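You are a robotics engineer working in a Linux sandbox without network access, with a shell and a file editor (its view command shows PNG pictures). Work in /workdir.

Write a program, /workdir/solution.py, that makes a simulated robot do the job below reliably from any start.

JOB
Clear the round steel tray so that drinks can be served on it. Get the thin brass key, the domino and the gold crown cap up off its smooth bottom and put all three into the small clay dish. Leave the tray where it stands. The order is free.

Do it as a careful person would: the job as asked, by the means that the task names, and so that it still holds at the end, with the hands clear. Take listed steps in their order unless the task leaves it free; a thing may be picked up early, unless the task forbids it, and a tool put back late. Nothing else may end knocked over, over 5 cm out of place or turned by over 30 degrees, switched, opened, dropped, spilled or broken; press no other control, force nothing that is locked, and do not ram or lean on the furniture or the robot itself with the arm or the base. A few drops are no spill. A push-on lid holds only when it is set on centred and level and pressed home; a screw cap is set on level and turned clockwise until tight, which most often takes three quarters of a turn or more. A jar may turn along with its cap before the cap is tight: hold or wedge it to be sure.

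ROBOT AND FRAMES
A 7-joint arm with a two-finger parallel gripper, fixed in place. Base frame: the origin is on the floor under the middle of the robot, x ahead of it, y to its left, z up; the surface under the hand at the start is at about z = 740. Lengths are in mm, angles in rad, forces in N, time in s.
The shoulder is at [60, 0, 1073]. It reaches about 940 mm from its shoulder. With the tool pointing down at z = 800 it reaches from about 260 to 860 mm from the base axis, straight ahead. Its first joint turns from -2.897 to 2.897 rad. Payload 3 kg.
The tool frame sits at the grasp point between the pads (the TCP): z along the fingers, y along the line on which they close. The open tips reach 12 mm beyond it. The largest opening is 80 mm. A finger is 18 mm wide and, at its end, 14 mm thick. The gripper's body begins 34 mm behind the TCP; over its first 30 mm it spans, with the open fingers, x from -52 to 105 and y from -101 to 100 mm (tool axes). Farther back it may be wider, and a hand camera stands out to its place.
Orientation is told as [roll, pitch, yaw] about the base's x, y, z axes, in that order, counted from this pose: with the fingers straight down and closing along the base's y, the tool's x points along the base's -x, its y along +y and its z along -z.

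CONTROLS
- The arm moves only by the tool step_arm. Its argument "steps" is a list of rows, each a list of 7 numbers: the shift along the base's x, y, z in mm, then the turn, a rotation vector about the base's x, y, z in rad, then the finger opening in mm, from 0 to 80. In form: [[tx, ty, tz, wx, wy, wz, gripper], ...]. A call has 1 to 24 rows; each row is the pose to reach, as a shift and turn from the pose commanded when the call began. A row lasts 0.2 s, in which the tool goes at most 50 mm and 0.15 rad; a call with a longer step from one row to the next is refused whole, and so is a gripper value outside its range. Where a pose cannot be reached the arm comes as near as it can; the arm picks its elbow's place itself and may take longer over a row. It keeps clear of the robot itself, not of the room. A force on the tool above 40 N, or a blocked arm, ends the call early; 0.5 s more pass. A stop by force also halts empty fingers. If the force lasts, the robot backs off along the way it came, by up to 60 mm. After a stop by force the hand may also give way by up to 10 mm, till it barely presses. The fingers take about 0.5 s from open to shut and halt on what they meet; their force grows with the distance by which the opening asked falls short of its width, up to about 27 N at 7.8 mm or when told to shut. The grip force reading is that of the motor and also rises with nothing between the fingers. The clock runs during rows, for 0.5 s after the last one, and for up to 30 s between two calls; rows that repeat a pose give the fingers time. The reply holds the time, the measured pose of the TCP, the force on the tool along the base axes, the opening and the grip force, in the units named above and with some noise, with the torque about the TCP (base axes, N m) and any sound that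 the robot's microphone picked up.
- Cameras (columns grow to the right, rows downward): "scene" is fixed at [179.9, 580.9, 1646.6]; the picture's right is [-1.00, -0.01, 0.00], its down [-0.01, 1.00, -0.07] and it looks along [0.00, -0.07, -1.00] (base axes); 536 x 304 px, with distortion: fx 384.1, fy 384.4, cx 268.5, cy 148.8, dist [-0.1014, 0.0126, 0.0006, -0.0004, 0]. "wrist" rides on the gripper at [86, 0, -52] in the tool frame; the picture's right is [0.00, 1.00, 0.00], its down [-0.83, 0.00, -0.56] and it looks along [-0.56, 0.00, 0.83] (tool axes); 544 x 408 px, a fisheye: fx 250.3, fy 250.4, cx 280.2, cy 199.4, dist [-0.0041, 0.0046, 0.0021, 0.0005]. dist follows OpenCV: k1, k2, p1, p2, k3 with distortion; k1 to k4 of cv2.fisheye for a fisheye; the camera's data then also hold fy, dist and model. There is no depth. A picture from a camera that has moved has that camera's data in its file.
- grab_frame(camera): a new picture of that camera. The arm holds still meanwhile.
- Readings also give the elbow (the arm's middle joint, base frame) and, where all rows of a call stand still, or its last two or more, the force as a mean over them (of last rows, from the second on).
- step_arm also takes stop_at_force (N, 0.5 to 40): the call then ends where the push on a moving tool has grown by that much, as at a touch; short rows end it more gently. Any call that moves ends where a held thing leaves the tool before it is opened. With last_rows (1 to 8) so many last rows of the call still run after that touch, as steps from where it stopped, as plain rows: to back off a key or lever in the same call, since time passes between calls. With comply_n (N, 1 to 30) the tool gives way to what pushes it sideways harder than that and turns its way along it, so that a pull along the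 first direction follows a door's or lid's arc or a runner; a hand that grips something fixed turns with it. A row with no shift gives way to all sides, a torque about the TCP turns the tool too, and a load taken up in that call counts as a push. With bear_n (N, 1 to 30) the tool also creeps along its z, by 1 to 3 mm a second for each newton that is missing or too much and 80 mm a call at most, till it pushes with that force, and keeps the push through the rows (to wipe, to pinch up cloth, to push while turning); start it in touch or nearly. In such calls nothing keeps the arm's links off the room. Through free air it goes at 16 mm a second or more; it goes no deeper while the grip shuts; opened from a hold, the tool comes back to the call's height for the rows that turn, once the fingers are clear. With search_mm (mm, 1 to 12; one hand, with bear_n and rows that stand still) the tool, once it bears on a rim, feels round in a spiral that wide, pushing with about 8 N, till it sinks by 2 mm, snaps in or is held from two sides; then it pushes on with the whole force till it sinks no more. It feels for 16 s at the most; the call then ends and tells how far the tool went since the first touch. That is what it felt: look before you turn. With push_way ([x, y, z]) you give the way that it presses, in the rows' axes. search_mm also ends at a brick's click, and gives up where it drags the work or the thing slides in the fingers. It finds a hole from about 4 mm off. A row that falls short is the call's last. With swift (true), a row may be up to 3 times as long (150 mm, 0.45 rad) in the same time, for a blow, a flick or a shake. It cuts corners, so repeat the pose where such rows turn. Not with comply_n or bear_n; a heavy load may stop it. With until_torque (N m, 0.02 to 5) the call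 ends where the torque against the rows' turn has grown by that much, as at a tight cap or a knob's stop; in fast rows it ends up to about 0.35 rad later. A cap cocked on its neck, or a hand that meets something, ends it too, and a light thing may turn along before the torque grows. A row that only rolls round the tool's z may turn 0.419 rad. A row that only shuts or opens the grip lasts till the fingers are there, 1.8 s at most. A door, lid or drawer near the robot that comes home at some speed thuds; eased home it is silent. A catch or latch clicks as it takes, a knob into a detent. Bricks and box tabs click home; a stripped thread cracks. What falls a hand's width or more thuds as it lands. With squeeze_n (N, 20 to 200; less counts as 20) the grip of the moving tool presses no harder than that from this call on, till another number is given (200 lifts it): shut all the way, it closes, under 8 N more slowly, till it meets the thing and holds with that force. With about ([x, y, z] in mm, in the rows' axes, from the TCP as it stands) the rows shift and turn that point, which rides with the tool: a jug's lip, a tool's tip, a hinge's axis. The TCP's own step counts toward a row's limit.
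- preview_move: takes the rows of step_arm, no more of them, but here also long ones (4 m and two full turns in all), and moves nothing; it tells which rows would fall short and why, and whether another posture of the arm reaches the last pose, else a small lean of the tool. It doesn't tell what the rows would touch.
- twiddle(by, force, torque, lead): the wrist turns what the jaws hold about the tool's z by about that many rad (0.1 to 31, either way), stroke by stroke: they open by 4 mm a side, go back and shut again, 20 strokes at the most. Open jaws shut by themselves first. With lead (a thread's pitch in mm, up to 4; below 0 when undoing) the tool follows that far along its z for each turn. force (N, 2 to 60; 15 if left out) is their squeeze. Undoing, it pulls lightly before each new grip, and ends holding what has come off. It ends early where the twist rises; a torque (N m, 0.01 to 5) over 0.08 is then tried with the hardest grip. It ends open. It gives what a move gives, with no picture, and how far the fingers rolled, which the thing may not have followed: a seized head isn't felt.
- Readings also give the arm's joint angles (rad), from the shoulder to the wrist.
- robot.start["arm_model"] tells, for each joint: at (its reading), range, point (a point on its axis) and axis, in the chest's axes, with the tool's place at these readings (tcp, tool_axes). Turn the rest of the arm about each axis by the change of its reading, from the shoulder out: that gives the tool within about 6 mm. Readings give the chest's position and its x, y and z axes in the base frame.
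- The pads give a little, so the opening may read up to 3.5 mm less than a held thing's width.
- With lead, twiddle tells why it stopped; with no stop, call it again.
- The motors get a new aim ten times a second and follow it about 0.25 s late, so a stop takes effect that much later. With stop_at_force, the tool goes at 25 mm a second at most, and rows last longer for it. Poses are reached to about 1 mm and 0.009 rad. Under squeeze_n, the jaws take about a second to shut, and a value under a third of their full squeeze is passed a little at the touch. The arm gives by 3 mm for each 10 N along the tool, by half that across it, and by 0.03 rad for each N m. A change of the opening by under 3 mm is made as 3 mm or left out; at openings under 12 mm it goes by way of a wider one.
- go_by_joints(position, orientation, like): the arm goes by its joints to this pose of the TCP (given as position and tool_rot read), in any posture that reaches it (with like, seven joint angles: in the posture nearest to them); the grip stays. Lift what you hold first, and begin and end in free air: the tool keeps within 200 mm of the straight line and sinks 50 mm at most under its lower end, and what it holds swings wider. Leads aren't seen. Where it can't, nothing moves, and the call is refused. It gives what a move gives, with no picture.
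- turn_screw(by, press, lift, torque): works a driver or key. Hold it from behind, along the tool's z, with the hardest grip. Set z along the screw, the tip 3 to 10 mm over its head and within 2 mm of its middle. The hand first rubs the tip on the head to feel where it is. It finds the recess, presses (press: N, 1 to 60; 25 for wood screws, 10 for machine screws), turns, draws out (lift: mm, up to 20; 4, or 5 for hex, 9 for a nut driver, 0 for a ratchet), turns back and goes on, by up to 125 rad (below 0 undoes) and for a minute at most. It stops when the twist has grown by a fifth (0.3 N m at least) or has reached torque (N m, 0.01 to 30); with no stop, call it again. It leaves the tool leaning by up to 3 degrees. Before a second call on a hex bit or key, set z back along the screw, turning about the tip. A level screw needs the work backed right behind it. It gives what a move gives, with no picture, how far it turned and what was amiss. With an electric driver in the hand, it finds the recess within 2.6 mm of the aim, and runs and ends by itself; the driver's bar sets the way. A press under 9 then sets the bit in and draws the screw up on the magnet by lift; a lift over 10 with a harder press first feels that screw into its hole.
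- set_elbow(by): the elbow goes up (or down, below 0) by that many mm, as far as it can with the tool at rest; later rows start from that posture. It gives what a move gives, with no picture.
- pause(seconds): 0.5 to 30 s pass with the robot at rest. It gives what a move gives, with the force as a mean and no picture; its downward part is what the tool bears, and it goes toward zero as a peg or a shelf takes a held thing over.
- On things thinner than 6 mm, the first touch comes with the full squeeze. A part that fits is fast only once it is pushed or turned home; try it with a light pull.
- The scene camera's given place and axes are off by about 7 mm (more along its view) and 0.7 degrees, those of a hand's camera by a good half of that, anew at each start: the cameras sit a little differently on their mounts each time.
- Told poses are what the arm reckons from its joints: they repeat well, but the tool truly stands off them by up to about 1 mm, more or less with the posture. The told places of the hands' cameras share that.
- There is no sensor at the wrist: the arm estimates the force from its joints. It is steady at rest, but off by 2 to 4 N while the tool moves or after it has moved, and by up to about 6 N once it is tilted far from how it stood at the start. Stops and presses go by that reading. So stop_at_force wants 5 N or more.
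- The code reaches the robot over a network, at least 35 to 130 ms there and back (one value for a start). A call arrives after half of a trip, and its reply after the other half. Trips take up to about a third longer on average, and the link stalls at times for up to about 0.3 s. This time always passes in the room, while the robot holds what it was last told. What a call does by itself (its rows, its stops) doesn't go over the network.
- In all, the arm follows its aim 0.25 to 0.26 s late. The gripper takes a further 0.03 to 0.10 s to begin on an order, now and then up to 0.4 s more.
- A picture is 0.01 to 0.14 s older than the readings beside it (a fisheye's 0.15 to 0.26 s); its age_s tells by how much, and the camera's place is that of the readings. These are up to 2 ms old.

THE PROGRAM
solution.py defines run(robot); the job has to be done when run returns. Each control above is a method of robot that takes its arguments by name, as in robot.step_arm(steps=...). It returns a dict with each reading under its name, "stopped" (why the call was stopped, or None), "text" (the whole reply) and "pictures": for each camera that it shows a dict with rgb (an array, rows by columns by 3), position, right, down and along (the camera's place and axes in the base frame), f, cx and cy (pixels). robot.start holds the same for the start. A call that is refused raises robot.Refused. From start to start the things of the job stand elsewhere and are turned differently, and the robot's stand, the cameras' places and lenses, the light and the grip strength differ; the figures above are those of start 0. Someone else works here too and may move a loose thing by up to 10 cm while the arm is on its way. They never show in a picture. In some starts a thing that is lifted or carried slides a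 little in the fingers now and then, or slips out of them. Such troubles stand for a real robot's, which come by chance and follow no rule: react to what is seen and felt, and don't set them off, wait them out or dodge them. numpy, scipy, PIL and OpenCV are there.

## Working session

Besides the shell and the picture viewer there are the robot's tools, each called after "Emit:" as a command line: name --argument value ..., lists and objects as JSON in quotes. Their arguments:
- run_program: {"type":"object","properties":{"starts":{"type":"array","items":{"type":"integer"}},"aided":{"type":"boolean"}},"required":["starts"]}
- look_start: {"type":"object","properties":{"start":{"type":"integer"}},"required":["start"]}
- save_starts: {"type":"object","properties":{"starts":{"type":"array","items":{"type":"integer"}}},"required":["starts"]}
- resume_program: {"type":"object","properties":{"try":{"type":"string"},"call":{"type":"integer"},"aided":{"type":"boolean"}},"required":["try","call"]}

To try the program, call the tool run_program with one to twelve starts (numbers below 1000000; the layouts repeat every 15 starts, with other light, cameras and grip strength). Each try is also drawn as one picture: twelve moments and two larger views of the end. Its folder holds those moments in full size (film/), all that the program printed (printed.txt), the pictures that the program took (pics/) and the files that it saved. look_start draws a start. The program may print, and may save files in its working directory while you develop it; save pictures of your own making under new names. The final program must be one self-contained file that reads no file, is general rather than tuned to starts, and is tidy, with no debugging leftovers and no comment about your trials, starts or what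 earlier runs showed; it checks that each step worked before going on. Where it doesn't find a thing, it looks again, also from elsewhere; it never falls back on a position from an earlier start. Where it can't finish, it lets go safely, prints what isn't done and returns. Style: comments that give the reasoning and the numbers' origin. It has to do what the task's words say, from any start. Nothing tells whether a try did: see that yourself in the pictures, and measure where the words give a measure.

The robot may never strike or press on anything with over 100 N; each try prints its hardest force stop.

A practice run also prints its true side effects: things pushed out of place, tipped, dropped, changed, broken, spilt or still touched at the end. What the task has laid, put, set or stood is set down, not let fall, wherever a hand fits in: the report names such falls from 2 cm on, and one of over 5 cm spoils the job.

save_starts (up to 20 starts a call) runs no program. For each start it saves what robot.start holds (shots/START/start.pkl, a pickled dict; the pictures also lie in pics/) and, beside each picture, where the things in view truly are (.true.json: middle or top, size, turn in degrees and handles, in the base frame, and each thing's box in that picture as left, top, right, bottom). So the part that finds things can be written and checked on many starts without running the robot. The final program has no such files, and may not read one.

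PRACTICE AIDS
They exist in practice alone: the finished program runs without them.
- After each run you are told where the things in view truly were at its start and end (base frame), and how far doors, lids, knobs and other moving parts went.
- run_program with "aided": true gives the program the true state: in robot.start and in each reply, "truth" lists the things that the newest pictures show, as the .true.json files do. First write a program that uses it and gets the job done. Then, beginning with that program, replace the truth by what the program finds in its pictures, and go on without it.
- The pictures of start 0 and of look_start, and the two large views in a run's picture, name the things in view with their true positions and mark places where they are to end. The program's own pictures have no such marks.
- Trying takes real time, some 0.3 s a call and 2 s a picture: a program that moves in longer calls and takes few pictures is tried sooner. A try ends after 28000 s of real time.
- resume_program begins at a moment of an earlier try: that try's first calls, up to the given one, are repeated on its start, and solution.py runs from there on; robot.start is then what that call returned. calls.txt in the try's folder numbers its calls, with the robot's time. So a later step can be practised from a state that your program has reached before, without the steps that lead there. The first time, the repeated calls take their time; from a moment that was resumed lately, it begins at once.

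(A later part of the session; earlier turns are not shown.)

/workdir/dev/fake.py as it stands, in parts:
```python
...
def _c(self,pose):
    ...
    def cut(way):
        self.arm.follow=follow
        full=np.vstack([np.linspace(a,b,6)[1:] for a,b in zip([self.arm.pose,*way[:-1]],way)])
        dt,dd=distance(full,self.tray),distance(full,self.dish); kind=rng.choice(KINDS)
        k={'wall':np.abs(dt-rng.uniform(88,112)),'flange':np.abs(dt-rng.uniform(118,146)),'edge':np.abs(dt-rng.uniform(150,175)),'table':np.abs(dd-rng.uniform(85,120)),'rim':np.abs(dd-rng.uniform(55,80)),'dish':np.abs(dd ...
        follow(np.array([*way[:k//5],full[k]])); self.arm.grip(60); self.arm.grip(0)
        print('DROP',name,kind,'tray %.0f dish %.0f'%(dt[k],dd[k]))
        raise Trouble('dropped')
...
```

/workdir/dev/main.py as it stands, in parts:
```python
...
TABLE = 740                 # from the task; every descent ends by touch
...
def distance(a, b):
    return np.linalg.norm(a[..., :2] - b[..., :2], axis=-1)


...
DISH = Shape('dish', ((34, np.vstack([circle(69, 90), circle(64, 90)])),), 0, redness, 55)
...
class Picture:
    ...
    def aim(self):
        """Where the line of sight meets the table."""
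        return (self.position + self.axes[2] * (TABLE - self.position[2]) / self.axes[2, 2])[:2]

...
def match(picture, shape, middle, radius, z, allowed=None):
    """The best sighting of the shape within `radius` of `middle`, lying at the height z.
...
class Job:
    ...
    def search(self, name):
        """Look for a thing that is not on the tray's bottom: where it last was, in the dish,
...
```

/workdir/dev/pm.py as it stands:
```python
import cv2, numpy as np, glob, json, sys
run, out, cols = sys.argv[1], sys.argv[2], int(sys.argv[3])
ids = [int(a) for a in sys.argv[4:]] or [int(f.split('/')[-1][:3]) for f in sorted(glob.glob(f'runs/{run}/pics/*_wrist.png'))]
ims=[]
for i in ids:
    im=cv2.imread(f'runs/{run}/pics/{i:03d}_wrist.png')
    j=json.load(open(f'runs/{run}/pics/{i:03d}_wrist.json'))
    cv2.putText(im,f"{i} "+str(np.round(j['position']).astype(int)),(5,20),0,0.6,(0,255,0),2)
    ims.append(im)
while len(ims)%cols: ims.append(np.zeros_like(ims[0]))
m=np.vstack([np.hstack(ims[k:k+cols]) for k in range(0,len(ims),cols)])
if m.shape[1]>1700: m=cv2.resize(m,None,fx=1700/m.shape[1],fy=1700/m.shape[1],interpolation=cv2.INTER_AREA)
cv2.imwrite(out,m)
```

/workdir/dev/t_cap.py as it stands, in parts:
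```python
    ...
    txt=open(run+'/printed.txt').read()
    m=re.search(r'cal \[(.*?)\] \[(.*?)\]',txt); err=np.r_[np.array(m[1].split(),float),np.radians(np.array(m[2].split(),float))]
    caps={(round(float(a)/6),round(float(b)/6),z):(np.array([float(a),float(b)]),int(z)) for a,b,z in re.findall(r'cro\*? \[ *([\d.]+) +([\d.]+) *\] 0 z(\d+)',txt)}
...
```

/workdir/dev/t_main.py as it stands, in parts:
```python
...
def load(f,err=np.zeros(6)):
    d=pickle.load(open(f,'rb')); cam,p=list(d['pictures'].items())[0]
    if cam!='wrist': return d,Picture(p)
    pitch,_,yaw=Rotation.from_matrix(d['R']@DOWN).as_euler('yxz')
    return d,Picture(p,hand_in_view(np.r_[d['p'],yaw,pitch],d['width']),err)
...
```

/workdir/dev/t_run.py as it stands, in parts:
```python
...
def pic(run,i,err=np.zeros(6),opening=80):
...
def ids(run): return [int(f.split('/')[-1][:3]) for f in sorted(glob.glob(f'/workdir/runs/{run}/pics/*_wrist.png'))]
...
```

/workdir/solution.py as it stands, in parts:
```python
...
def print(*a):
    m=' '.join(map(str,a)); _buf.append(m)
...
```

```bash
cd /workdir; cp dev/main.py solution.py; for s in 208 206 209; do echo == $s; cut -c1-230 runs/020_start$s/log.txt; done; cat > dev/ends.py <<'E'
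import sys,glob,json,cv2,numpy as np
ims=[]
for run in sys.argv[1:]:
    fs=sorted(glob.glob(run+'/pics/*_wrist.png'))[-2:]
    pair=[cv2.imread(f)[0:300,130:430] for f in fs]; im=cv2.resize(np.hstack(pair),(540,270),interpolation=cv2.INTER_AREA)
    cv2.putText(im,run.split('start')[-1],(5,22),0,0.7,(0,255,0),2); ims.append(im)
while len(ims)%3: ims.append(ims[0]*0)
cv2.imwrite('m.png',np.vstack([np.hstack(ims[i:i+3]) for i in range(0,len(ims),3)]))
E
python3 dev/ends.py runs/020_start2*
```

```text
== 208
 12 cal [0.3 6.5 5.2] [ 0.2 -0.4 -0.1]
 16 dish [563.8 596. ]: 
 18 tray [347.3 755.6]: key [344.  696.6] 44 z744 s0.56; dom [311.3 791.6] 45 z744 s0.64; cro [396.8 778. ] 0 z744 s0.50
 24   grasp key [344.  696.6 756. ] turn 156 pitch 0 cost 10.5
 31   touch 0.5 w 31.5
 37   place [531.9 587.6 758. ] turn 144 pitch 0 rel [-31.9  -8.4]
 42 STOP stopped in row 12: the force on the tool passed its limit at 40 N (the readings are from after the stop); the commanded  [532.3 588.1 758.6] F[-1.0, -2.6, 0.3]
 42   touch 0.6 w 22.2
 49 dish [563.5 595.2]: key [532.5 588.5] 18 z746 s0.53
 52 tray [346.7 755.6]: dom [311.3 791.8] 45 z744 s0.64; cro [396.7 778. ] 0 z744 s0.52
Looking again: the crown cap is not where it was seen.
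 60 tray [346.7 755.6]: dom [311.1 791.8] 45 z744 s0.64; cro [356.3 721.6] 0 z744 s0.53
 66   grasp cro [356.3 721.6 756. ] turn 157 pitch 0 cost -0.2
 73   touch 0.5 w 47.4
 80   place [582.5 576.1 758. ] turn 87 pitch 0 rel [ 19.  -19.2]
 85   touch 0.7 w 32.4
 93 dish [563.8 595.7]: key [532.7 588.8] 16 z746 s0.52; cro [582.3 577.8] 0 z746 s0.49
 97 tray [347.3 755.6]: dom [311.6 791.6] 45 z744 s0.66
102   drag dom [315.  794.3 768.4] turn 145 pitch 20 cost 1.8
110   touch 0.7 w 0.0
116 tray [346.7 756.2]: dom [295.9 736.8] 45 z744 s0.47
122   grasp dom [295.9 736.8 756. ] turn 153 pitch 0 cost -2.5
129   touch 0.8 w 35.7
136   place [565.5 619.7 760.9] turn 159 pitch 8 rel [ 3.1 24.8]
141   touch 0.9 w 21.3
148 dish [563.5 595.7]: key [532.6 589. ] 16 z746 s0.56; cro [582.8 576.4] 0 z746 s0.54; dom [566.9 620.7] 28 z746 s0.61
152 tray [347.3 755.6]: 
Done: the key, the domino and the crown cap lie in the dish.
== 206
 12 cal [-0.9 -4.6 -2.6] [ 0.2 -0.2  0.2]
 17 dish [407.5 308.5]: 
 21 tray [ 57.6 537.9]: key [ 54.6 478.5] 45 z744 s0.54; dom [ 21.9 573.7] 45 z744 s0.57; cro [107.6 559.9] 0 z744 s0.53
 27   grasp key [ 54.6 478.5 756. ] turn 134 pitch 0 cost 11.3
 34   touch 0.3 w 31.3
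 41   place [374.7 304.7 758. ] turn 143 pitch 0 rel [-32.8  -3.8]
 46   touch 0.3 w 22.1
 53 dish [407.8 308.5]: key [374.1 304.6] 9 z746 s0.58
 57 tray [ 57.6 537.3]: dom [ 22.  573.6] 45 z744 s0.59; cro [108.  560.3] 0 z744 s0.56
 63   grasp cro [108.  560.3 756. ] turn 140 pitch 0 cost -0.1
 71   touch 0.3 w 46.7
Looking again: the crown cap is not held (opening 29.7 mm).
 77 tray [ 54.3 541.7]: dom [ 19.1 575.7] 46 z744 s0.58; cro [ 33.  511.3] 0 z744 s0.44
 83   grasp cro [ 33.  511.3 756. ] turn 147 pitch 0 cost -0.3
 90   touch 0.2 w 46.7
100   place [423.9 286.8 758. ] turn 88 pitch 0 rel [ 16.1 -21.7]
104   touch 3.3 w 31.6
112 dish [408.1 308.5]: key [374.4 304.6] 9 z746 s0.58; cro* [423.6 286.5] 0 z746 s0.37
117 tray [ 53.6 542.7]: dom [ 19.1 576.2] 46 z744 s0.59
123   grasp dom [ 19.1 576.2 756. ] turn 132 pitch 0 cost -2.1
130   touch 0.0 w 36.2
140   place [420. 336. 758.] turn 24 pitch 0 rel [11.9 27.5]
144   touch 6.6 w 21.1
154 dish [408.1 308.2]: key [374.3 304.5] 9 z746 s0.57; cro* [423.3 286.4] 0 z746 s0.37; dom [420.1 336. ] 68 z746 s0.54
160 tray [ 53.6 542.7]: 
Done: the key, the domino and the crown cap lie in the dish.
== 209
 12 cal [-2.   0.6  3.9] [ 0.1 -0.2 -0.2]
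 18 dish [382.4 602.2]: 
 20 tray [110.  758.3]: key [107.4 699.7] 48 z744 s0.53; dom [ 74.2 794.1] 45 z744 s0.63; cro [159.6 781.1] 0 z744 s0.55
 26   grasp key [107.4 699.7 756. ] turn 142 pitch 0 cost 6.9
 33   touch 0.0 w 31.0
Looking again: the key is not held (opening 19.1 mm).
 39 tray [110.6 758.3]: key [ 93.5 754.5] 54 z744 s0.58; dom [ 74.3 793.9] 45 z744 s0.64; cro [159.2 781.1] 0 z744 s0.55
 45   drag key [ 93.5 754.5 758.4] turn 145 pitch 0 cost 0.1
 52   touch 0.2 w 0.0
 58 tray [110.6 758.3]: key [110.4 754.5] 54 z744 s0.57; dom [ 74.  793.9] 45 z744 s0.62; cro [159.2 780.8] 0 z744 s0.56
 63   grasp key [110.4 754.5 756. ] turn 148 pitch 0 cost -2.4
 71   touch 0.5 w 36.5
 77   place [353.  587.3 758. ] turn 143 pitch 0 rel [-29.4 -14.9]
 82   touch 0.6 w 22.0
 88 dish [382.  602.2]: key [352.8 587.7] 30 z746 s0.55
 92 tray [110.  758.9]: dom [ 74.  794.3] 45 z744 s0.62; cro [159.4 781.1] 0 z744 s0.55
 98   drag cro [159.4 781.1 764. ] turn 145 pitch 0 cost 0.9
105   touch 0.1 w 0.0
111 tray [110.  758.9]: dom [ 73.8 794.1] 45 z744 s0.63; cro [145.  772.1] 0 z744 s0.46
116   grasp cro [145.  772.1 756. ] turn 156 pitch 0 cost -0.2
123   touch 0.7 w 46.7
130   place [404.6 587.5 758. ] turn 87 pitch 0 rel [ 22.6 -14.8]
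136   touch 0.4 w 32.2
143 dish [382.3 602.5]: key [353.2 587.7] 30 z746 s0.55; cro [403.9 587.7] 0 z746 s0.38
147 tray [109.  758.9]: dom [ 73.2 794.6] 45 z744 s0.62
152   drag dom [ 77.2 800.1 767.4] turn 145 pitch 10 cost 1.0
160   touch 0.8 w 0.0
165 tray [109.  758.9]: dom [ 60.  771.3] 45 z744 s0.57
171   grasp dom [ 60.  771.3 756. ] turn 135 pitch 0 cost -2.2
178   touch 0.5 w 35.7
186   place [383.9 632.5 758. ] turn 24 pitch 0 rel [ 1.6 30. ]
191   touch 3.4 w 21.5
201 dish [382.  602.2]: key [352.9 587.4] 29 z746 s0.55; cro [403.5 587.4] 0 z746 s0.38; dom [384.7 632.1] 87 z746 s0.59
206 tray [109.6 758.9]: 
Done: the key, the domino and the crown cap lie in the dish.
```

View /workdir/m.png

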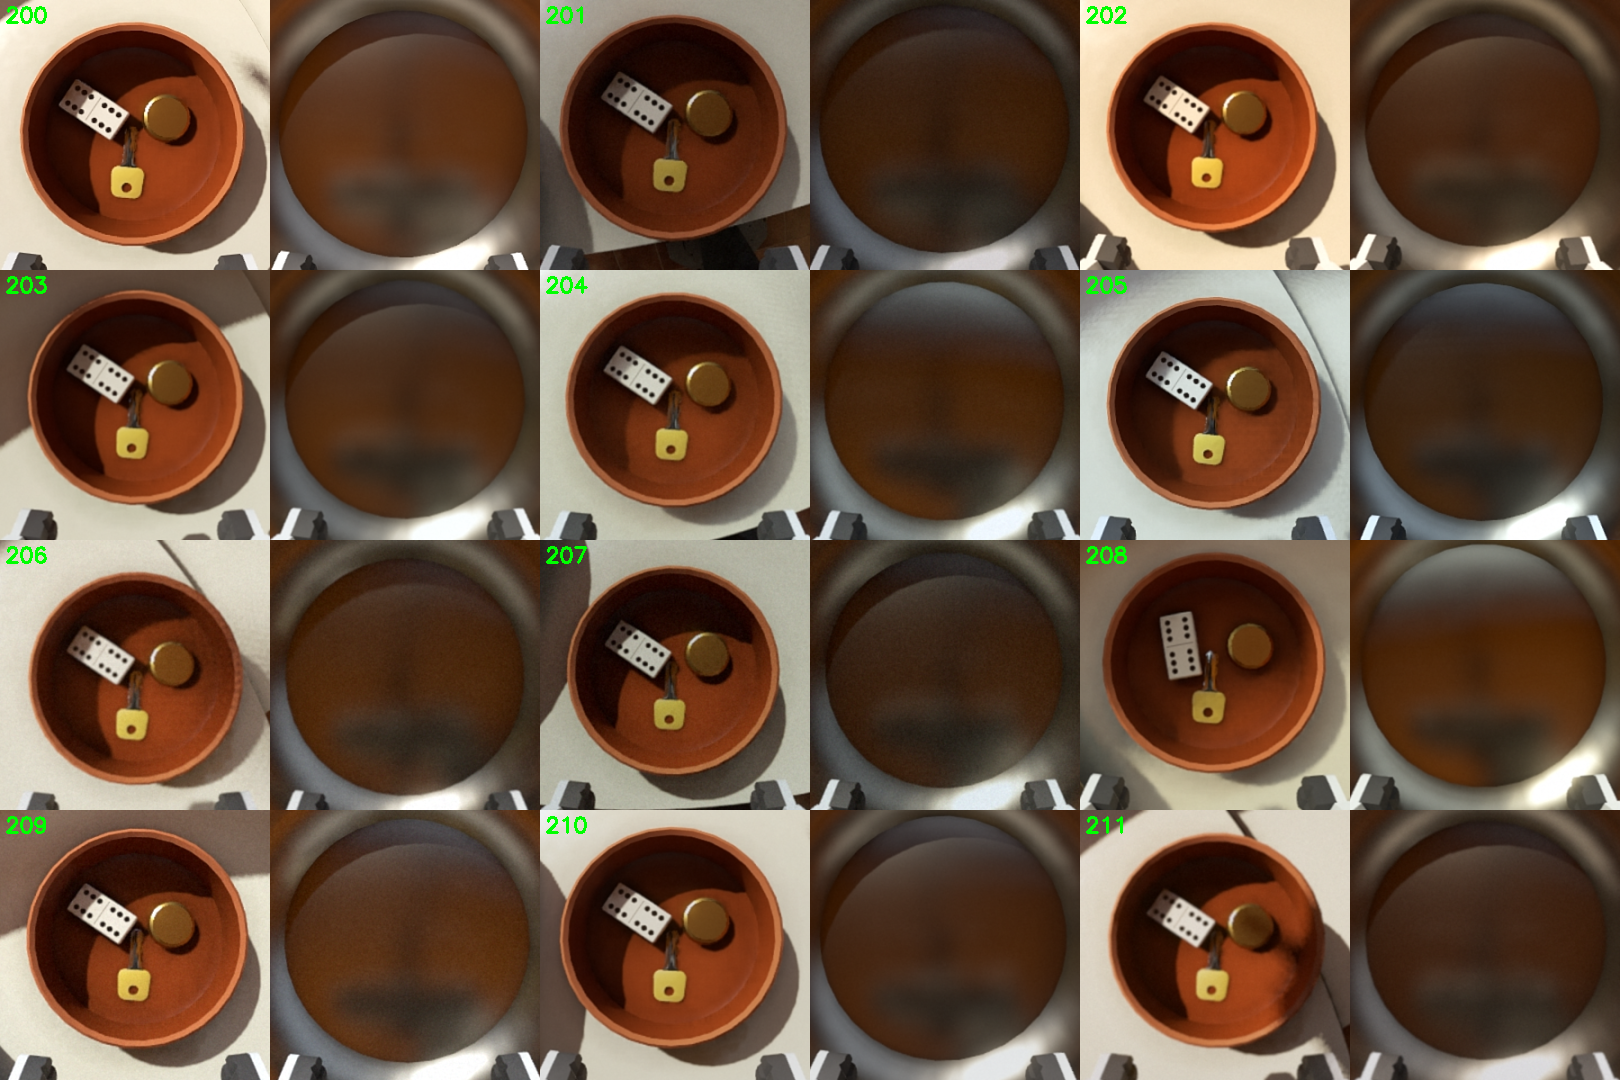

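```bash
cd /workdir; sed -i "s/^SEED=.*/SEED=3; KINDS=['wall','flange','edge','edge','rim','rim','table','dish']/" dev/fake.py; sed -i "s/print('DROP'/print(' DROP'/" dev/fake.py; cat dev/main.py dev/wrap.py dev/fake.py > solution.py
```

```text
(no output)
```

Emit:
run_program --starts '[4,6,7,11,12,13]' --aided true

```text
start 4: the program ran to its end; ended at 772 s after 472 calls; force stops 0; side effects: crown tipped; picture: runs/021_start4/film.png
truly, at the start (base frame, mm): domino middle [29.0, 651.0, 749.0], turned 45.0 degrees; small clay dish middle [321.0, 285.0, 757.0], turned 34.0 degrees; crown cap middle [115.0, 638.0, 748.0], turned 45.0 degrees; door key middle [72.0, 567.0, 745.0], turned 45.0 degrees; round tray middle [64.0, 616.0, 763.0], turned 45.0 degrees
truly, at the end (base frame, mm): 
279 search cro at [284.7 392.5]: cro* [285.1 392.3] 0 z740 s0.55
   truth ([284.0, 394.0, 744.0], 95.0, 180)
Looking again: the dish is not where it was seen.
329 search dom at [260.9 537.8]: dom [260.7 537.8] 177 z740 s0.44
   truth ([260.0, 537.0, 745.0], 177.0, 0)
335 search cro at [285.1 392.3]: cro* [285.  392.5] 0 z740 s0.54
   truth ([284.0, 393.0, 745.0], 95.0, 180)
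Looking again: the dish is not where it was seen.
386 search dom at [260.7 537.8]: dom [260.7 538.5] 177 z740 s0.45
   truth ([260.0, 537.0, 745.0], 177.0, 0)
392 search cro at [285.  392.5]: cro* [284.5 392.6] 0 z740 s0.56
   truth ([284.0, 393.0, 745.0], 95.0, 180)
421 search dom at [260.7 538.5]: dom [260.5 538.6] 177 z740 s0.43
   truth ([260.0, 538.0, 745.0], 177.0, 0)
427 search cro at [293.5 408.2]: cro* [292.8 408. ] 0 z740 s0.58
   truth ([284.0, 394.0, 744.0], 95.0, 180)
Looking again: the dish is not where it was seen.
478 search dom at [260.5 538.6]: dom [260.9 538.5] 177 z740 s0.43
   truth ([260.0, 538.0, 745.0], 177.0, 0)
484 search cro at [292.8 408. ]: cro* [292.8 408.9] 0 z740 s0.58
   truth ([292.0, 410.0, 744.0], 95.0, 180)
Looking again: the dish is not where it was seen.
535 search dom at [260.9 538.5]: dom [260.5 538.5] 357 z740 s0.44
   truth ([260.0, 538.0, 745.0], 177.0, 0)
542 search cro at [292.8 408.9]: cro* [292.8 409.4] 0 z740 s0.57
   truth ([292.0, 411.0, 744.0], 95.0, 180)
573 search dom at [260.5 538.5]: dom [261.  538.2] 177 z740 s0.44
   truth ([260.0, 538.0, 745.0], 177.0, 0)
580 search cro at [301.8 425. ]: cro* [302.5 424.9] 0 z740 s0.58
   truth ([292.0, 411.0, 744.0], 95.0, 180)
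Looking again: the dish is not where it was seen.
631 search dom at [261.  538.2]: dom [261.  538.6] 177 z740 s0.44
   truth ([260.0, 538.0, 745.0], 177.0, 0)
638 search cro at [302.5 424.9]: cro* [302.6 425.4] 0 z740 s0.53
   truth ([302.0, 426.0, 745.0], 95.0, 180)
Looking again: the dish is not where it was seen.
690 search dom at [261.  538.6]: dom [260.9 538.6] 178 z740 s0.46
   truth ([260.0, 538.0, 745.0], 177.0, 0)
696 search cro at [302.6 425.4]: cro* [302.3 426. ] 0 z740 s0.55
   truth ([301.0, 427.0, 745.0], 95.0, 180)
727 search dom at [260.9 538.6]: dom [260.9 538.6] 357 z740 s0.45
   truth ([260.0, 538.0, 745.0], 177.0, 0)
734 search cro at [311.3 441.6]: cro* [310.5 441.6] 0 z740 s0.59
   truth ([310.0, 443.0, 744.0], 95.0, 180)
Looking again: the dish is not where it was seen.
Stopped: too many tries.
Not done, as not seen in the dish: domino, crown cap.

start 6: the program ran to its end; ended at 272 s after 169 calls; force stops 0; side effects: crown tipped; domino was let fall 5 cm into its place; picture: runs/021_start6/film.png
truly, at the start (base frame, mm): domino middle [49.0, 600.0, 749.0], turned 45.0 degrees; small clay dish middle [257.0, 364.0, 757.0], turned -3.0 degrees; crown cap middle [134.0, 587.0, 748.0], turned 45.0 degrees; door key middle [92.0, 516.0, 745.0], turned 45.0 degrees; round tray middle [84.0, 565.0, 763.0], turned 45.0 degrees
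truly, at the end (base frame, mm): 
 DROP key flange tray 121 dish 147
Looking again: dropped.
 DROP crown cap edge tray 162 dish 121
Looking again: dropped.
137 search cro at [222.7 481.1]: cro* [229.5 477. ] 0 z740 s0.48
   truth ([231.0, 479.0, 744.0], 81.0, 180)
 DROP domino rim tray 206 dish 66
Looking again: dropped.
214 search dom at [237.7 427.6]: -
230 search dom at [ 83.8 565. ]: -
235 search dom at [169.4 464.4]: -
240 search dom at [255.1 363.8]: -
247 search dom at [233.8 736.9]: -
253 search dom at [-34.4 656.4]: -
260 search dom at [-98.7 383.9]: -
267 search dom at [373.3 272.4]: -
272 search dom at [437.6 545. ]: -
   truth ([237.0, 428.0, 800.0], -73.0, 1)
Not done, as not seen in the dish: domino.

start 7: the program ran to its end; ended at 242 s after 156 calls; force stops 0; side effects: door key was let fall 2 cm into its place; picture: runs/021_start7/film.png
truly, at the start (base frame, mm): domino middle [83.0, 634.0, 749.0], turned 45.0 degrees; small clay dish middle [357.0, 429.0, 757.0], turned -63.0 degrees; crown cap middle [168.0, 621.0, 748.0], turned 45.0 degrees; door key middle [125.0, 550.0, 745.0], turned 45.0 degrees; round tray middle [118.0, 599.0, 763.0], turned 45.0 degrees
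truly, at the end (base frame, mm): domino middle [367.0, 453.0, 751.0], turned 155.0 degrees; small clay dish middle [357.0, 429.0, 757.0], turned -63.0 degrees; crown cap middle [373.0, 410.0, 750.0], turned 28.0 degrees; door key middle [328.0, 433.0, 747.0], turned 19.0 degrees; round tray middle [117.0, 602.0, 763.0], turned 45.0 degrees
 DROP key dish tray 259 dish 41
Looking again: dropped.
 55 search key at [314.9 428.7]: key [314.4 428.5] 24 z746 s0.58
   truth ([328.0, 433.0, 747.0], 19.0, 0)
Looking again: the crown cap is not held (opening 30.4 mm).
 DROP crown cap flange tray 135 dish 159
Looking again: dropped.
 DROP domino table tray 199 dish 110
Looking again: dropped.
172 search dom at [301.7 525.6]: dom [302.2 524.1] 98 z740 s0.49
   truth ([302.0, 525.0, 745.0], -82.0, 0)
199 search dom at [302.2 552.1]: dom [301.1 551.7] 99 z740 s0.49
   truth ([302.0, 552.0, 745.0], -82.0, 0)
Done: the key, the domino and the crown cap lie in the dish.

start 11: the program ran to its end; ended at 699 s after 405 calls; force stops 0; side effects: crown tipped; cellar key tipped; picture: runs/021_start11/film.png
truly, at the start (base frame, mm): domino middle [22.0, 573.0, 749.0], turned 45.0 degrees; small clay dish middle [406.0, 309.0, 757.0], turned 166.0 degrees; crown cap middle [108.0, 560.0, 748.0], turned 45.0 degrees; door key middle [65.0, 489.0, 745.0], turned 45.0 degrees; round tray middle [57.0, 538.0, 763.0], turned 45.0 degrees
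truly, at the end (base frame, mm): domino middle [392.0, 331.0, 751.0], turned -53.0 degrees; small clay dish middle [406.0, 309.0, 757.0], turned 166.0 degrees; crown cap middle [435.0, 312.0, 750.0], turned -32.0 degrees; door key middle [346.0, 410.0, 741.0], turned 123.0 degrees; round tray middle [56.0, 540.0, 763.0], turned 45.0 degrees
 342 dish 77
Looking again: dropped.
 61 search key at [340.2 344. ]: key [331.5 357.3] 126 z740 s0.50
   truth ([323.0, 370.0, 741.0], 127.0, 180)
Looking again: the key is not where it was seen.
 83 search key at [331.5 357.3]: key [332.1 357.4] 128 z740 s0.49
   truth ([323.0, 370.0, 741.0], 127.0, 180)
 DROP crown cap edge tray 158 dish 287
Looking again: dropped.
117 search key at [332.1 357.4]: key [331.9 357.5] 126 z740 s0.49
   truth ([323.0, 370.0, 741.0], 127.0, 180)
123 search cro at [215.4 520.5]: cro* [188.7 406.9] 0 z740 s0.48
   truth ([188.0, 407.0, 744.0], -68.0, 180)
167 search key at [331.9 357.5]: key [331.9 357.5] 128 z740 s0.51
   truth ([323.0, 370.0, 741.0], 127.0, 180)
 DROP domino edge tray 175 dish 263
Looking again: dropped.
205 search key at [331.9 357.5]: key [331.9 357.6] 128 z740 s0.48
   truth ([323.0, 370.0, 741.0], 127.0, 180)
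214 search dom at [227.6 499.5]: dom [227.4 499.3] 0 z740 s0.48
   truth ([22.0, 574.0, 749.0], 45.0, 0)
261 search key at [331.9 357.6]: key [332.  357.5] 126 z740 s0.52
   truth ([323.0, 370.0, 741.0], 127.0, 180)
Looking again: the dish is not where it was seen.
312 search key at [332.  357.5]: key [331.8 357. ] 126 z740 s0.53
   truth ([323.0, 370.0, 741.0], 126.0, 180)
343 search key at [340.8 372.6]: key [341.  371.4] 124 z740 s0.53
   truth ([333.0, 384.0, 741.0], 125.0, 180)
Looking again: the dish is not where it was seen.
393 search key at [341.  371.4]: key [339.9 371. ] 124 z740 s0.50
   truth ([332.0, 384.0, 741.0], 124.0, 180)
Looking again: the dish is not where it was seen.
444 search key at [339.9 371. ]: key [339.9 370.7] 124 z740 s0.50
   truth ([332.0, 384.0, 741.0], 124.0, 180)
476 search key at [348.9 386.3]: key [348.4 385. ] 124 z740 s0.51
   truth ([340.0, 398.0, 741.0], 124.0, 180)
Looking again: the dish is not where it was seen.
528 search key at [348.4 385. ]: key [348. 385.] 124 z740 s0.50
   truth ([340.0, 398.0, 741.0], 125.0, 180)
Looking again: the dish is not where it was seen.
579 search key at [348. 385.]: key [347.3 384.4] 124 z740 s0.53
   truth ([339.0, 398.0, 741.0], 124.0, 180)
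611 search key at [356.3 400. ]: key [354.7 397.1] 123 z740 s0.55
   truth ([347.0, 410.0, 741.0], 124.0, 180)
Looking again: the dish is not where it was seen.
664 search key at [354.7 397.1]: key [354.6 396.8] 124 z740 s0.51
   truth ([347.0, 410.0, 741.0], 123.0, 180)
Looking again: the dish is not where it was seen.
Stopped: too many tries.
Not done, as not seen in the dish: key.

start 12: the program ran to its end; ended at 205 s after 132 calls; force stops 0; side effects: door key was let fall 3 cm into its place; picture: runs/021_start12/film.png
truly, at the start (base frame, mm): domino middle [121.0, 818.0, 749.0], turned 45.0 degrees; small clay dish middle [227.0, 513.0, 757.0], turned -147.0 degrees; crown cap middle [207.0, 805.0, 748.0], turned 45.0 degrees; door key middle [164.0, 733.0, 745.0], turned 45.0 degrees
truly, at the end (base frame, mm): domino middle [244.0, 535.0, 751.0], turned 150.0 degrees; small clay dish middle [227.0, 513.0, 757.0], turned -147.0 degrees; crown cap middle [241.0, 504.0, 750.0], turned 154.0 degrees; door key middle [209.0, 549.0, 747.0], turned 38.0 degrees; round tray middle [156.0, 783.0, 763.0], turned 45.0 degrees
 DROP key dish tray 247 dish 40
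Looking again: dropped.
 62 search key at [197.3 539.5]: key [197.2 540. ] 39 z746 s0.42
   truth ([209.0, 549.0, 747.0], 38.0, 0)
Looking again: the crown cap is not where it was seen.
 DROP crown cap rim tray 226 dish 61
Looking again: dropped.
104 search cro at [242.3 573.5]: cro* [240. 504.] 0 z746 s0.40
   truth ([239.0, 505.0, 750.0], 151.0, 0)
 DROP domino rim tray 218 dish 65
Looking again: dropped.
160 search dom at [191.1 567. ]: dom [175.6 608.5] 171 z740 s0.54
   truth ([191.0, 567.0, 796.0], 27.0, 1)
Done: the key, the domino and the crown cap lie in the dish.

start 13: the program ran to its end; ended at 311 s after 205 calls; force stops 0; side effects: crown tipped; crown was dropped, not set down; crown cap was let fall 4 cm into its place; picture: runs/021_start13/film.png
truly, at the start (base frame, mm): domino middle [310.0, 791.0, 749.0], turned 45.0 degrees; small clay dish middle [565.0, 596.0, 757.0], turned 28.0 degrees; crown cap middle [396.0, 778.0, 748.0], turned 45.0 degrees; door key middle [353.0, 707.0, 745.0], turned 45.0 degrees
truly, at the end (base frame, mm): domino middle [585.0, 576.0, 751.0], turned -45.0 degrees; small clay dish middle [565.0, 596.0, 757.0], turned 28.0 degrees; door key middle [545.0, 591.0, 747.0], turned 16.0 degrees; round tray middle [346.0, 756.0, 763.0], turned 45.0 degrees
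 DROP key edge tray 170 dish 106
Looking again: dropped.
 52 search key at [463.3 634.8]: key [463.2 633.9] 25 z740 s0.39
   truth ([476.0, 641.0, 741.0], 26.0, 0)
 85 search key at [432.7 519.9]: key [434.9 525.7] 27 z740 s0.47
   truth ([447.0, 533.0, 741.0], 27.0, 0)
 DROP crown cap edge tray 155 dish 115
Looking again: dropped.
166 search cro at [468.  660.4]: -
180 search cro at [346.1 756.3]: -
183 search cro at [454.7 676.6]: -
186 search cro at [563.2 596.8]: -
189 search cro at [595.7 918.4]: -
193 search cro at [315.7 919.7]: -
195 search cro at [174.7 677.8]: -
199 search cro at [313.6 434.7]: -
202 search cro at [593.6 433.5]: -
205 search cro at [734.7 675.4]: -
   truth ([453.0, 679.0, 744.0], 12.0, 180)
 DROP domino flange tray 142 dish 127
Looking again: dropped.
Not done, as not seen in the dish: crown cap.
```

```bash
cd /workdir; cp dev/main.py solution.py; grep -n -B3 -A1 "dish is not" runs/021_start4/log.txt | head -24 | cut -c1-200; grep -n -B3 "dish is not" runs/021_start11/log.txt | head -12 | cut -c1-200; cat > dev/lsp.py <<'E'
import sys,glob,json,numpy as np
for f in sorted(glob.glob(f'runs/{sys.argv[1]}/pics/*.json'))[int(sys.argv[2]):int(sys.argv[3])]:
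    j=json.load(open(f)); print(f.split('/')[-1][:5],np.round(j['position']).astype(int),end='; ')
print()
E
python3 dev/lsp.py 021_start4 20 45;  python3 dev/lsp.py 021_start11 28 48; python3 dev/lsp.py 021_start6 22 50; tail -22 runs/021_start6/log.txt | cut -c1-200
```

```text
24-140   grasp cro [285.7 391.7 752. ] turn 90 pitch 0 cost 1.2
25-147   touch 0.5 w 46.9
26-165   touch 0.5 w 32.9
27:Looking again: the dish is not where it was seen.
28-173 tray [ 66.3 615.6]: dom [ 30.1 651. ] 45 z744 s0.62
--
40-228   grasp dom [261.1 536.8 752. ] turn 109 pitch 0 cost -1.5
41-235   touch 0.6 w 36.3
42-255   touch 0.6 w 21.4
43:Looking again: the dish is not where it was seen.
44-262 tray [ 65.7 615.6]: 
--
49-283   grasp cro [285.1 392.3 752. ] turn 90 pitch 0 cost 1.2
50-290   touch 0.3 w 46.9
51-309   touch 0.5 w 32.9
52:Looking again: the dish is not where it was seen.
53-317 tray [ 65.7 615.6]: 
--
58-338   grasp dom [260.7 537.8 752. ] turn 107 pitch 0 cost -1.5
59-345   touch 0.6 w 35.6
60-366   touch 0.3 w 21.4
61:Looking again: the dish is not where it was seen.
62-373 tray [ 66.3 615.6]: 
--
49-265   grasp key [332.  357.5 752. ] turn 73 pitch 0 cost -0.5
50-272   touch 0.4 w 36.6
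51-289   touch 0.6 w 22.1
52:Looking again: the dish is not where it was seen.
--
61-347   grasp key [341.  371.4 752. ] turn 72 pitch 0 cost -0.4
62-354   touch 0.4 w 36.4
63-372   touch 0.2 w 22.1
64:Looking again: the dish is not where it was seen.
--
68-397   grasp key [339.9 371.  752. ] turn 72 pitch 0 cost -0.4
69-404   touch 0.3 w 36.1
107_w [286 390 910]; 110_w [361 349 859]; 120_w [286 176 852]; 121_s [ 303  168 1679]; 134_w [ 67 615 910]; 137_w [286 392 941]; 141_w [285 392 909]; 144_w [ 91 712 863]; 159_w [ 67 616 910]; 162_w [200 525 939]; 166_w [261 537 910]; 169_w [285 392 940]; 172_w [285 393 910]; 175_w [348 534 859]; 185_w [285 173 852]; 186_s [ 303  168 1679]; 198_w [ 66 616 909]; 201_w [262 537 940]; 205_w [260 538 910]; 208_w [285 393 940]; 211_w [286 392 910]; 222_w [287 175 852]; 223_s [ 303  168 1679]; 235_w [ 66 617 910]; 238_w [262 537 940]; 
133_w [332 359 910]; 137_w [ 83 635 864]; 152_w [ 58 538 910]; 155_w [331 358 939]; 159_w [332 358 910]; 162_w [228 500 941]; 165_w [227 499 910]; 169_w [314 500 859]; 178_w [442 260 852]; 187_w [409 308 910]; 190_w [ 57 539 910]; 194_w [333 357 940]; 197_w [333 358 911]; 208_w [362 198 852]; 209_s [ 251  174 1682]; 221_w [ 58 539 909]; 224_w [333 358 940]; 228_w [331 358 910]; 239_w [ 57 539 910]; 242_w [341 372 940]; 
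122_w [350 301 852]; 131_w [256 364 910]; 135_w [ 83 566 910]; 138_w [110 661 863]; 156_w [ 83 565 910]; 159_w [238 429 940]; 163_w [143 346 910]; 166_w [255 363 910]; 169_w [254 364 910]; 173_w [256 364 910]; 176_w [ 83 564 990]; 179_w [170 465 990]; 183_w [255 363 990]; 186_w [234 737 990]; 190_w [-34 656 990]; 194_w [-98 384 990]; 198_w [373 272 990]; 201_w [438 544 990]; 
154   place [277.4 349.  758. ] turn 89 pitch 0 rel [ 22.6 -14.8]
159   touch 0.6 w 32.6
166 dish [255.1 363.8]: key [225.3 349.1] 29 z746 s0.59; cro* [276.3 347.9] 0 z746 s0.47
170 tray [ 83.8 565. ]: dom [ 48.2 600.8] 45 z744 s0.61
176   grasp dom [ 48.2 600.8 756. ] turn 134 pitch 0 cost -2.2
183   touch 0.4 w 36.0
 DROP domino rim tray 206 dish 66
Looking again: dropped.
203 tray [ 83.8 565. ]: 
214 search dom at [237.7 427.6]: -
226 dish [255.1 363.8]: key [225.2 349. ] 28 z746 s0.58; cro* [276.3 347.6] 0 z746 s0.48
230 search dom at [ 83.8 565. ]: -
235 search dom at [169.4 464.4]: -
240 search dom at [255.1 363.8]: -
247 search dom at [233.8 736.9]: -
253 search dom at [-34.4 656.4]: -
253 NOREACH [-149.6  351.5  909.6] turn 92 pitch 22
260 search dom at [-98.7 383.9]: -
267 search dom at [373.3 272.4]: -
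272 search dom at [437.6 545. ]: -
   truth ([237.0, 428.0, 800.0], -73.0, 1)
Not done, as not seen in the dish: domino.
```

```bash
cd /workdir; python3 - <<'E'
import cv2,numpy as np
L=[('021_start4','120_wrist'),('021_start4','121_scene'),('021_start11','208_wrist'),('021_start6','159_wrist'),('021_start6','166_wrist'),('021_start6','173_wrist')]
ims=[cv2.resize(cv2.imread(f'runs/{r}/pics/{n}.png'),(544,408)) for r,n in L]
import glob
fs=sorted(glob.glob('runs/021_start13/pics/*wrist.png')); import json
sel=[f for f in fs if np.hypot(*(np.array(json.load(open(f[:-3]+'json'))['position'][:2])-[460,668]))<25][-2:]
sel+=[f for f in fs if np.hypot(*(np.array(json.load(open(f[:-3]+'json'))['position'][:2])-[593,433]))<25][:1]
print(sel); ims+=[cv2.imread(f) for f in sel]
while len(ims)%3: ims.append(ims[0]*0)
cv2.imwrite('m.png',np.vstack([np.hstack(ims[i:i+3]) for i in range(0,len(ims),3)]))
E
```

```text
['runs/021_start13/pics/149_wrist.png', 'runs/021_start13/pics/155_wrist.png', 'runs/021_start13/pics/168_wrist.png']
```

View /workdir/m.png

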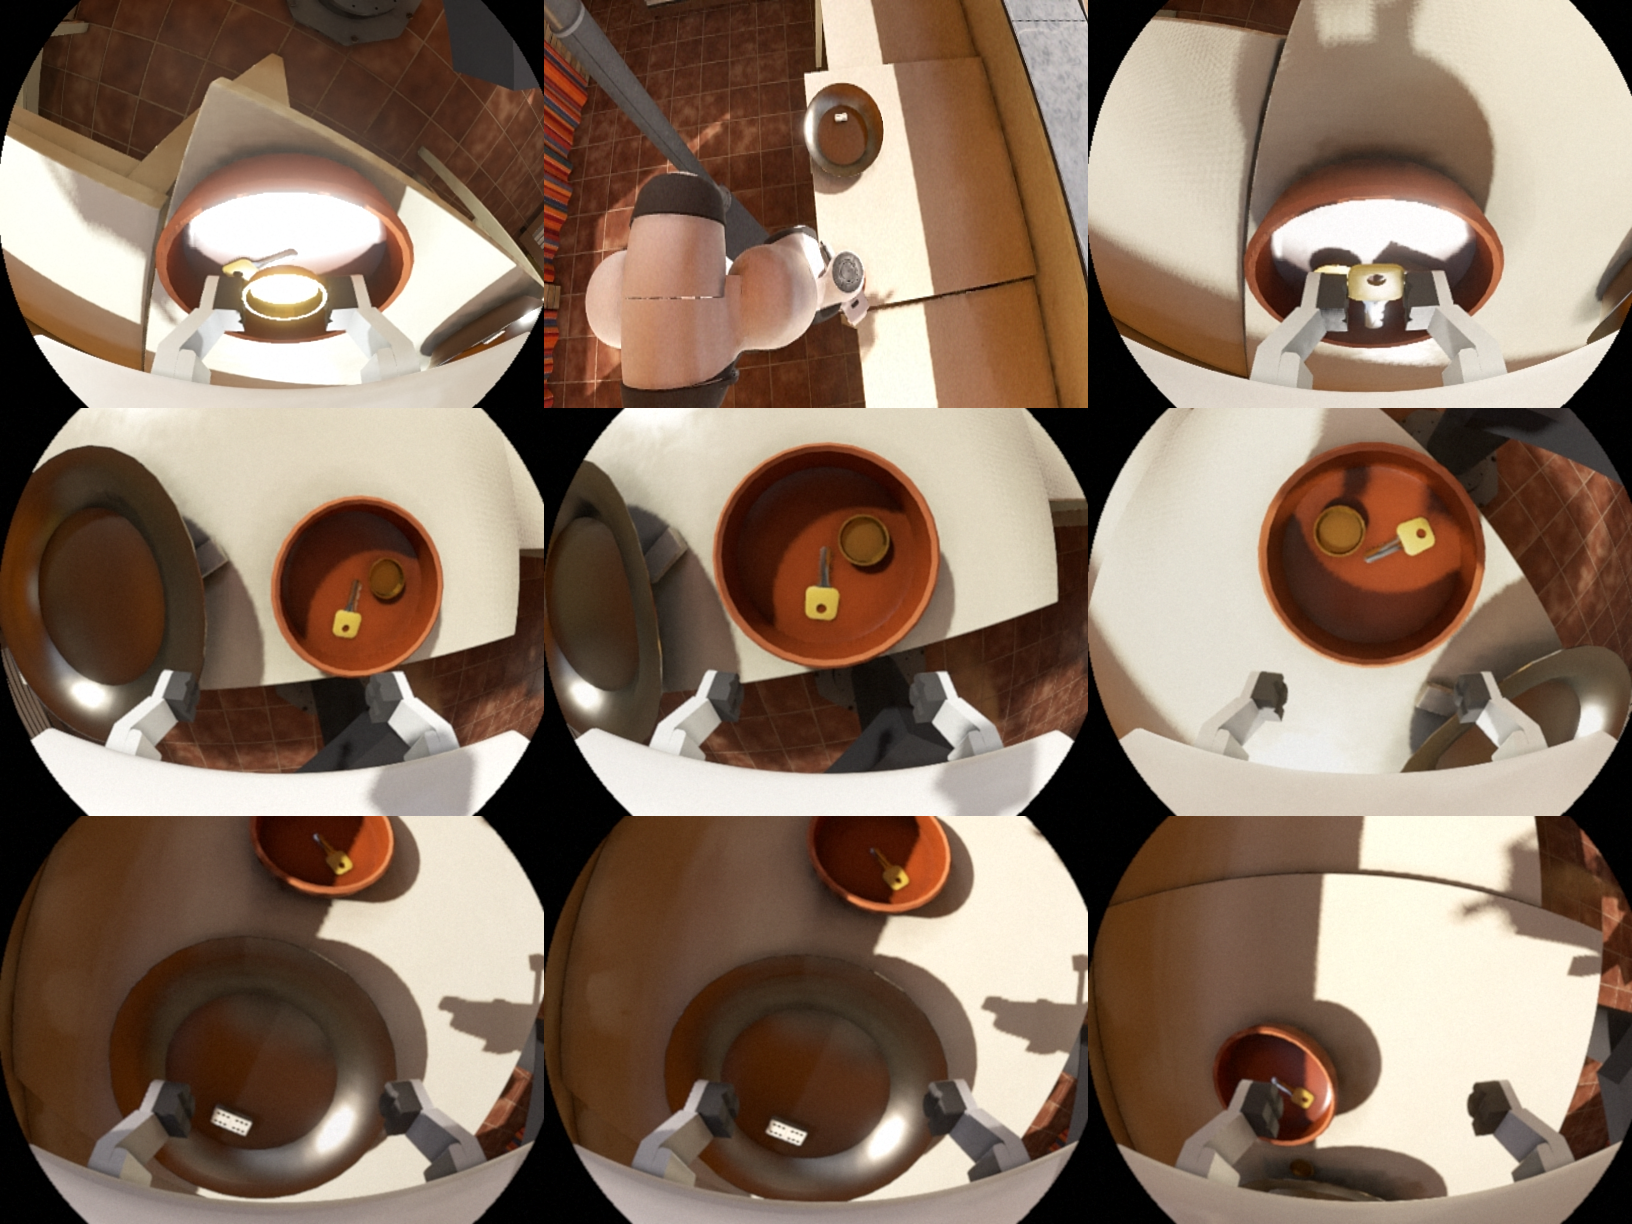

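```bash
cd /workdir/dev; cat > t_arr.py <<'E'
from t_run import *
import re
from concurrent.futures import ProcessPoolExecutor
RIM=replace(DISH,colour=None)
def one(run):
    txt=open(f'/workdir/runs/{run}/log.txt').read()
    m=re.search(r'cal \[(.*?)\] \[(.*?)\]',txt); err=np.r_[np.array(m[1].split(),float),np.radians(np.array(m[2].split(),float))]
    dish=np.array(re.search(r'dish \[(.*?)\]',txt)[1].split(),float); o=[]
    for i in ids(run):
        p=pic(run,i,err,25)
        if not (845<p.position[2]<857 or 860<p.position[2]<890) or distance(p.position,dish)>125 or distance(p.aim(),dish)>50: continue
        a=match(p,DISH,dish,130,TABLE); b=match(p,RIM,dish,130,TABLE); c=match(p,RIM,dish,130,TABLE,lambda xy:distance(xy,dish)>14)
        o.append('%d: %.2f/%.0f %.2f/%.1f f%.2f/%.0f'%(i,a.score,distance(a.xy,dish),b.score,distance(b.xy,dish),c.score,distance(c.xy,dish)))
    return run+' '+' | '.join(o[:5])
runs=[r.split('/')[-1] for r in sorted(glob.glob('/workdir/runs/02[01]_*'))]
with ProcessPoolExecutor(4) as ex:
    for r in ex.map(one,runs): print(r)
E
python3 t_arr.py
```

```text
020_start200 35: 0.37/0 0.37/0.3 f0.20/13 | 62: 0.27/1 0.27/1.1 f0.20/13 | 92: 0.31/1 0.31/0.9 f0.15/14
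020_start201 35: 0.33/0 0.33/0.3 f0.14/13 | 62: 0.29/1 0.29/0.6 f0.17/13 | 90: 0.34/1 0.34/0.7 f0.14/13
020_start202 35: 0.41/1 0.41/0.7 f0.18/13 | 62: 0.32/1 0.32/0.8 f0.20/13 | 90: 0.32/1 0.32/1.1 f0.16/13
020_start203 38: 0.40/0 0.40/0.3 f0.19/15 | 67: 0.31/0 0.31/0.0 f0.23/18 | 96: 0.36/0 0.36/0.5 f0.18/13
020_start204 38: 0.46/0 0.46/0.5 f0.19/13 | 80: 0.32/1 0.32/1.1 f0.23/16 | 120: 0.39/1 0.39/1.2 f0.15/14
020_start205 35: 0.38/0 0.38/0.3 f0.18/13 | 77: 0.26/0 0.26/0.4 f0.23/15 | 118: 0.32/1 0.32/1.3 f0.15/13
020_start206 35: 0.36/0 0.36/0.5 f0.15/14 | 79: 0.30/1 0.30/0.6 f0.18/15 | 107: 0.32/1 0.32/0.9 f0.15/13
020_start207 38: 0.34/0 0.34/0.3 f0.15/13 | 79: 0.30/0 0.30/0.3 f0.15/14 | 133: 0.30/1 0.30/1.5 f0.14/13
020_start208 35: 0.30/1 0.30/0.6 f0.18/14 | 69: 0.31/0 0.31/0.0 f0.24/15 | 111: 0.31/2 0.31/1.6 f0.17/13
020_start209 67: 0.41/0 0.41/0.5 f0.15/13 | 108: 0.31/1 0.31/0.8 f0.18/14 | 147: 0.31/1 0.31/0.6 f0.14/13
020_start210 49: 0.25/5 0.25/4.8 f0.16/13 | 76: 0.26/1 0.26/0.9 f0.18/16 | 104: 0.23/4 0.23/4.1 f0.17/14
020_start211 35: 0.37/0 0.37/0.3 f0.15/14 | 63: 0.34/1 0.34/0.8 f0.21/15 | 92: 0.31/1 0.31/0.6 f0.18/13
021_start11 113: 0.31/1 0.31/1.3 f0.20/15 | 178: 0.35/1 0.35/0.9 f0.18/13 | 208: 0.04/23 0.31/2.0 f0.21/15 | 257: 0.05/25 0.30/1.6 f0.21/14 | 287: 0.04/25 0.31/2.0 f0.22/13
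021_start12 145: 0.30/1 0.30/1.3 f0.16/13
021_start13 83: 0.35/1 0.35/0.9 f0.17/12 | 227: 0.31/1 0.31/1.2 f0.19/25
021_start4 64: 0.30/0 0.30/0.3 f0.14/16 | 120: 0.05/131 0.34/1.1 f0.20/16 | 185: 0.05/130 0.32/0.8 f0.23/14 | 222: 0.05/131 0.33/1.2 f0.19/19 | 259: 0.05/130 0.34/0.7 f0.23/14
021_start6 69: 0.40/0 0.40/0.0 f0.16/13 | 122: 0.33/0 0.33/0.3 f0.20/14
021_start7 98: 0.28/1 0.28/1.5 f0.18/13 | 172: 0.34/1 0.34/1.2 f0.15/13
```

```bash
cd /workdir; cut -c1-200 runs/020_start210/log.txt; for s in runs/020_start2*; do grep -h " cal " $s/log.txt; done; python3 dev/pm.py 020_start210 m.png 3 6 9 13 49 76 104
```

```text
 12 cal [3.4 2.6 4.2] [0.2 0.1 0.5]
 16 dish [318.5 429.9]: 
 19 tray [203.3 665.7]: key [200.9 605.9] 45 z744 s0.55; dom [167.5 701.3] 45 z744 s0.59; cro [253.7 687.9] 0 z744 s0.57
 24   drag key [200.9 605.9 758.4] turn 145 pitch 0 cost 0.1
 32   touch -0.6 w 0.0
 38 tray [202.7 665.7]: key [211.5 618.7] 45 z744 s0.54; dom [166.9 701.3] 45 z744 s0.60; cro [252.8 688.1] 0 z744 s0.56
 44   grasp key [211.5 618.7 756. ] turn 149 pitch 0 cost -2.5
 51   touch -0.4 w 37.0
 57   place [288.3 416.5 758. ] turn 143 pitch 0 rel [-30.1 -13.4]
 63   touch -0.3 w 22.1
 69 dish [319.  430.2]: key [287.8 414.6] 28 z746 s0.55
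 73 tray [202.  665.7]: dom [166.6 701.5] 45 z744 s0.58; cro [252.7 688.1] 0 z744 s0.56
 79   grasp cro [252.7 688.1 756. ] turn 151 pitch 0 cost -0.4
 86   touch -0.6 w 47.0
 93   place [340.8 414.3 758. ] turn 88 pitch 0 rel [ 21.8 -15.9]
 98   touch -0.3 w 32.8
106 dish [318.7 430.2]: key [287.9 414.9] 24 z746 s0.58; cro* [339.5 414.4] 0 z746 s0.42
110 tray [202.  666.3]: dom [166.6 701.7] 45 z744 s0.57
116   grasp dom [166.6 701.7 756. ] turn 144 pitch 0 cost -2.4
123   touch -0.4 w 36.4
131   place [321.8 460.  758. ] turn 24 pitch 0 rel [ 3.1 29.8]
136   touch -0.5 w 21.3
147 dish [319.  430.2]: key [287.8 414.7] 26 z746 s0.55; cro* [339.5 414.6] 0 z746 s0.40; dom [322.3 459.8] 86 z746 s0.57
152 tray [202.  666.3]: 
Done: the key, the domino and the crown cap lie in the dish.
 12 cal [ 2.3 -3.   5.8] [ 0.  -0.2  0.2]
 12 cal [0.9 0.3 8. ] [ 0.4  0.1 -0. ]
 12 cal [ 3.1  3.1 -3.7] [ 0.4 -0.1  0.2]
 12 cal [-1.9  1.4  0. ] [ 0.6 -0.3  0.1]
 12 cal [-0.3  1.4  0.4] [ 0.1 -0.2  0. ]
 11 cal [ 0.1 -1.7 -2. ] [ 0.4 -0.3 -0.1]
 12 cal [-0.9 -4.6 -2.6] [ 0.2 -0.2  0.2]
 12 cal [ 1.2  1.1 -3.3] [ 0.3 -0.1 -0.1]
 12 cal [0.3 6.5 5.2] [ 0.2 -0.4 -0.1]
 12 cal [-2.   0.6  3.9] [ 0.1 -0.2 -0.2]
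 12 cal [3.4 2.6 4.2] [0.2 0.1 0.5]
 12 cal [-1.   0.4 -0.2] [0.3 0.1 0.3]
```

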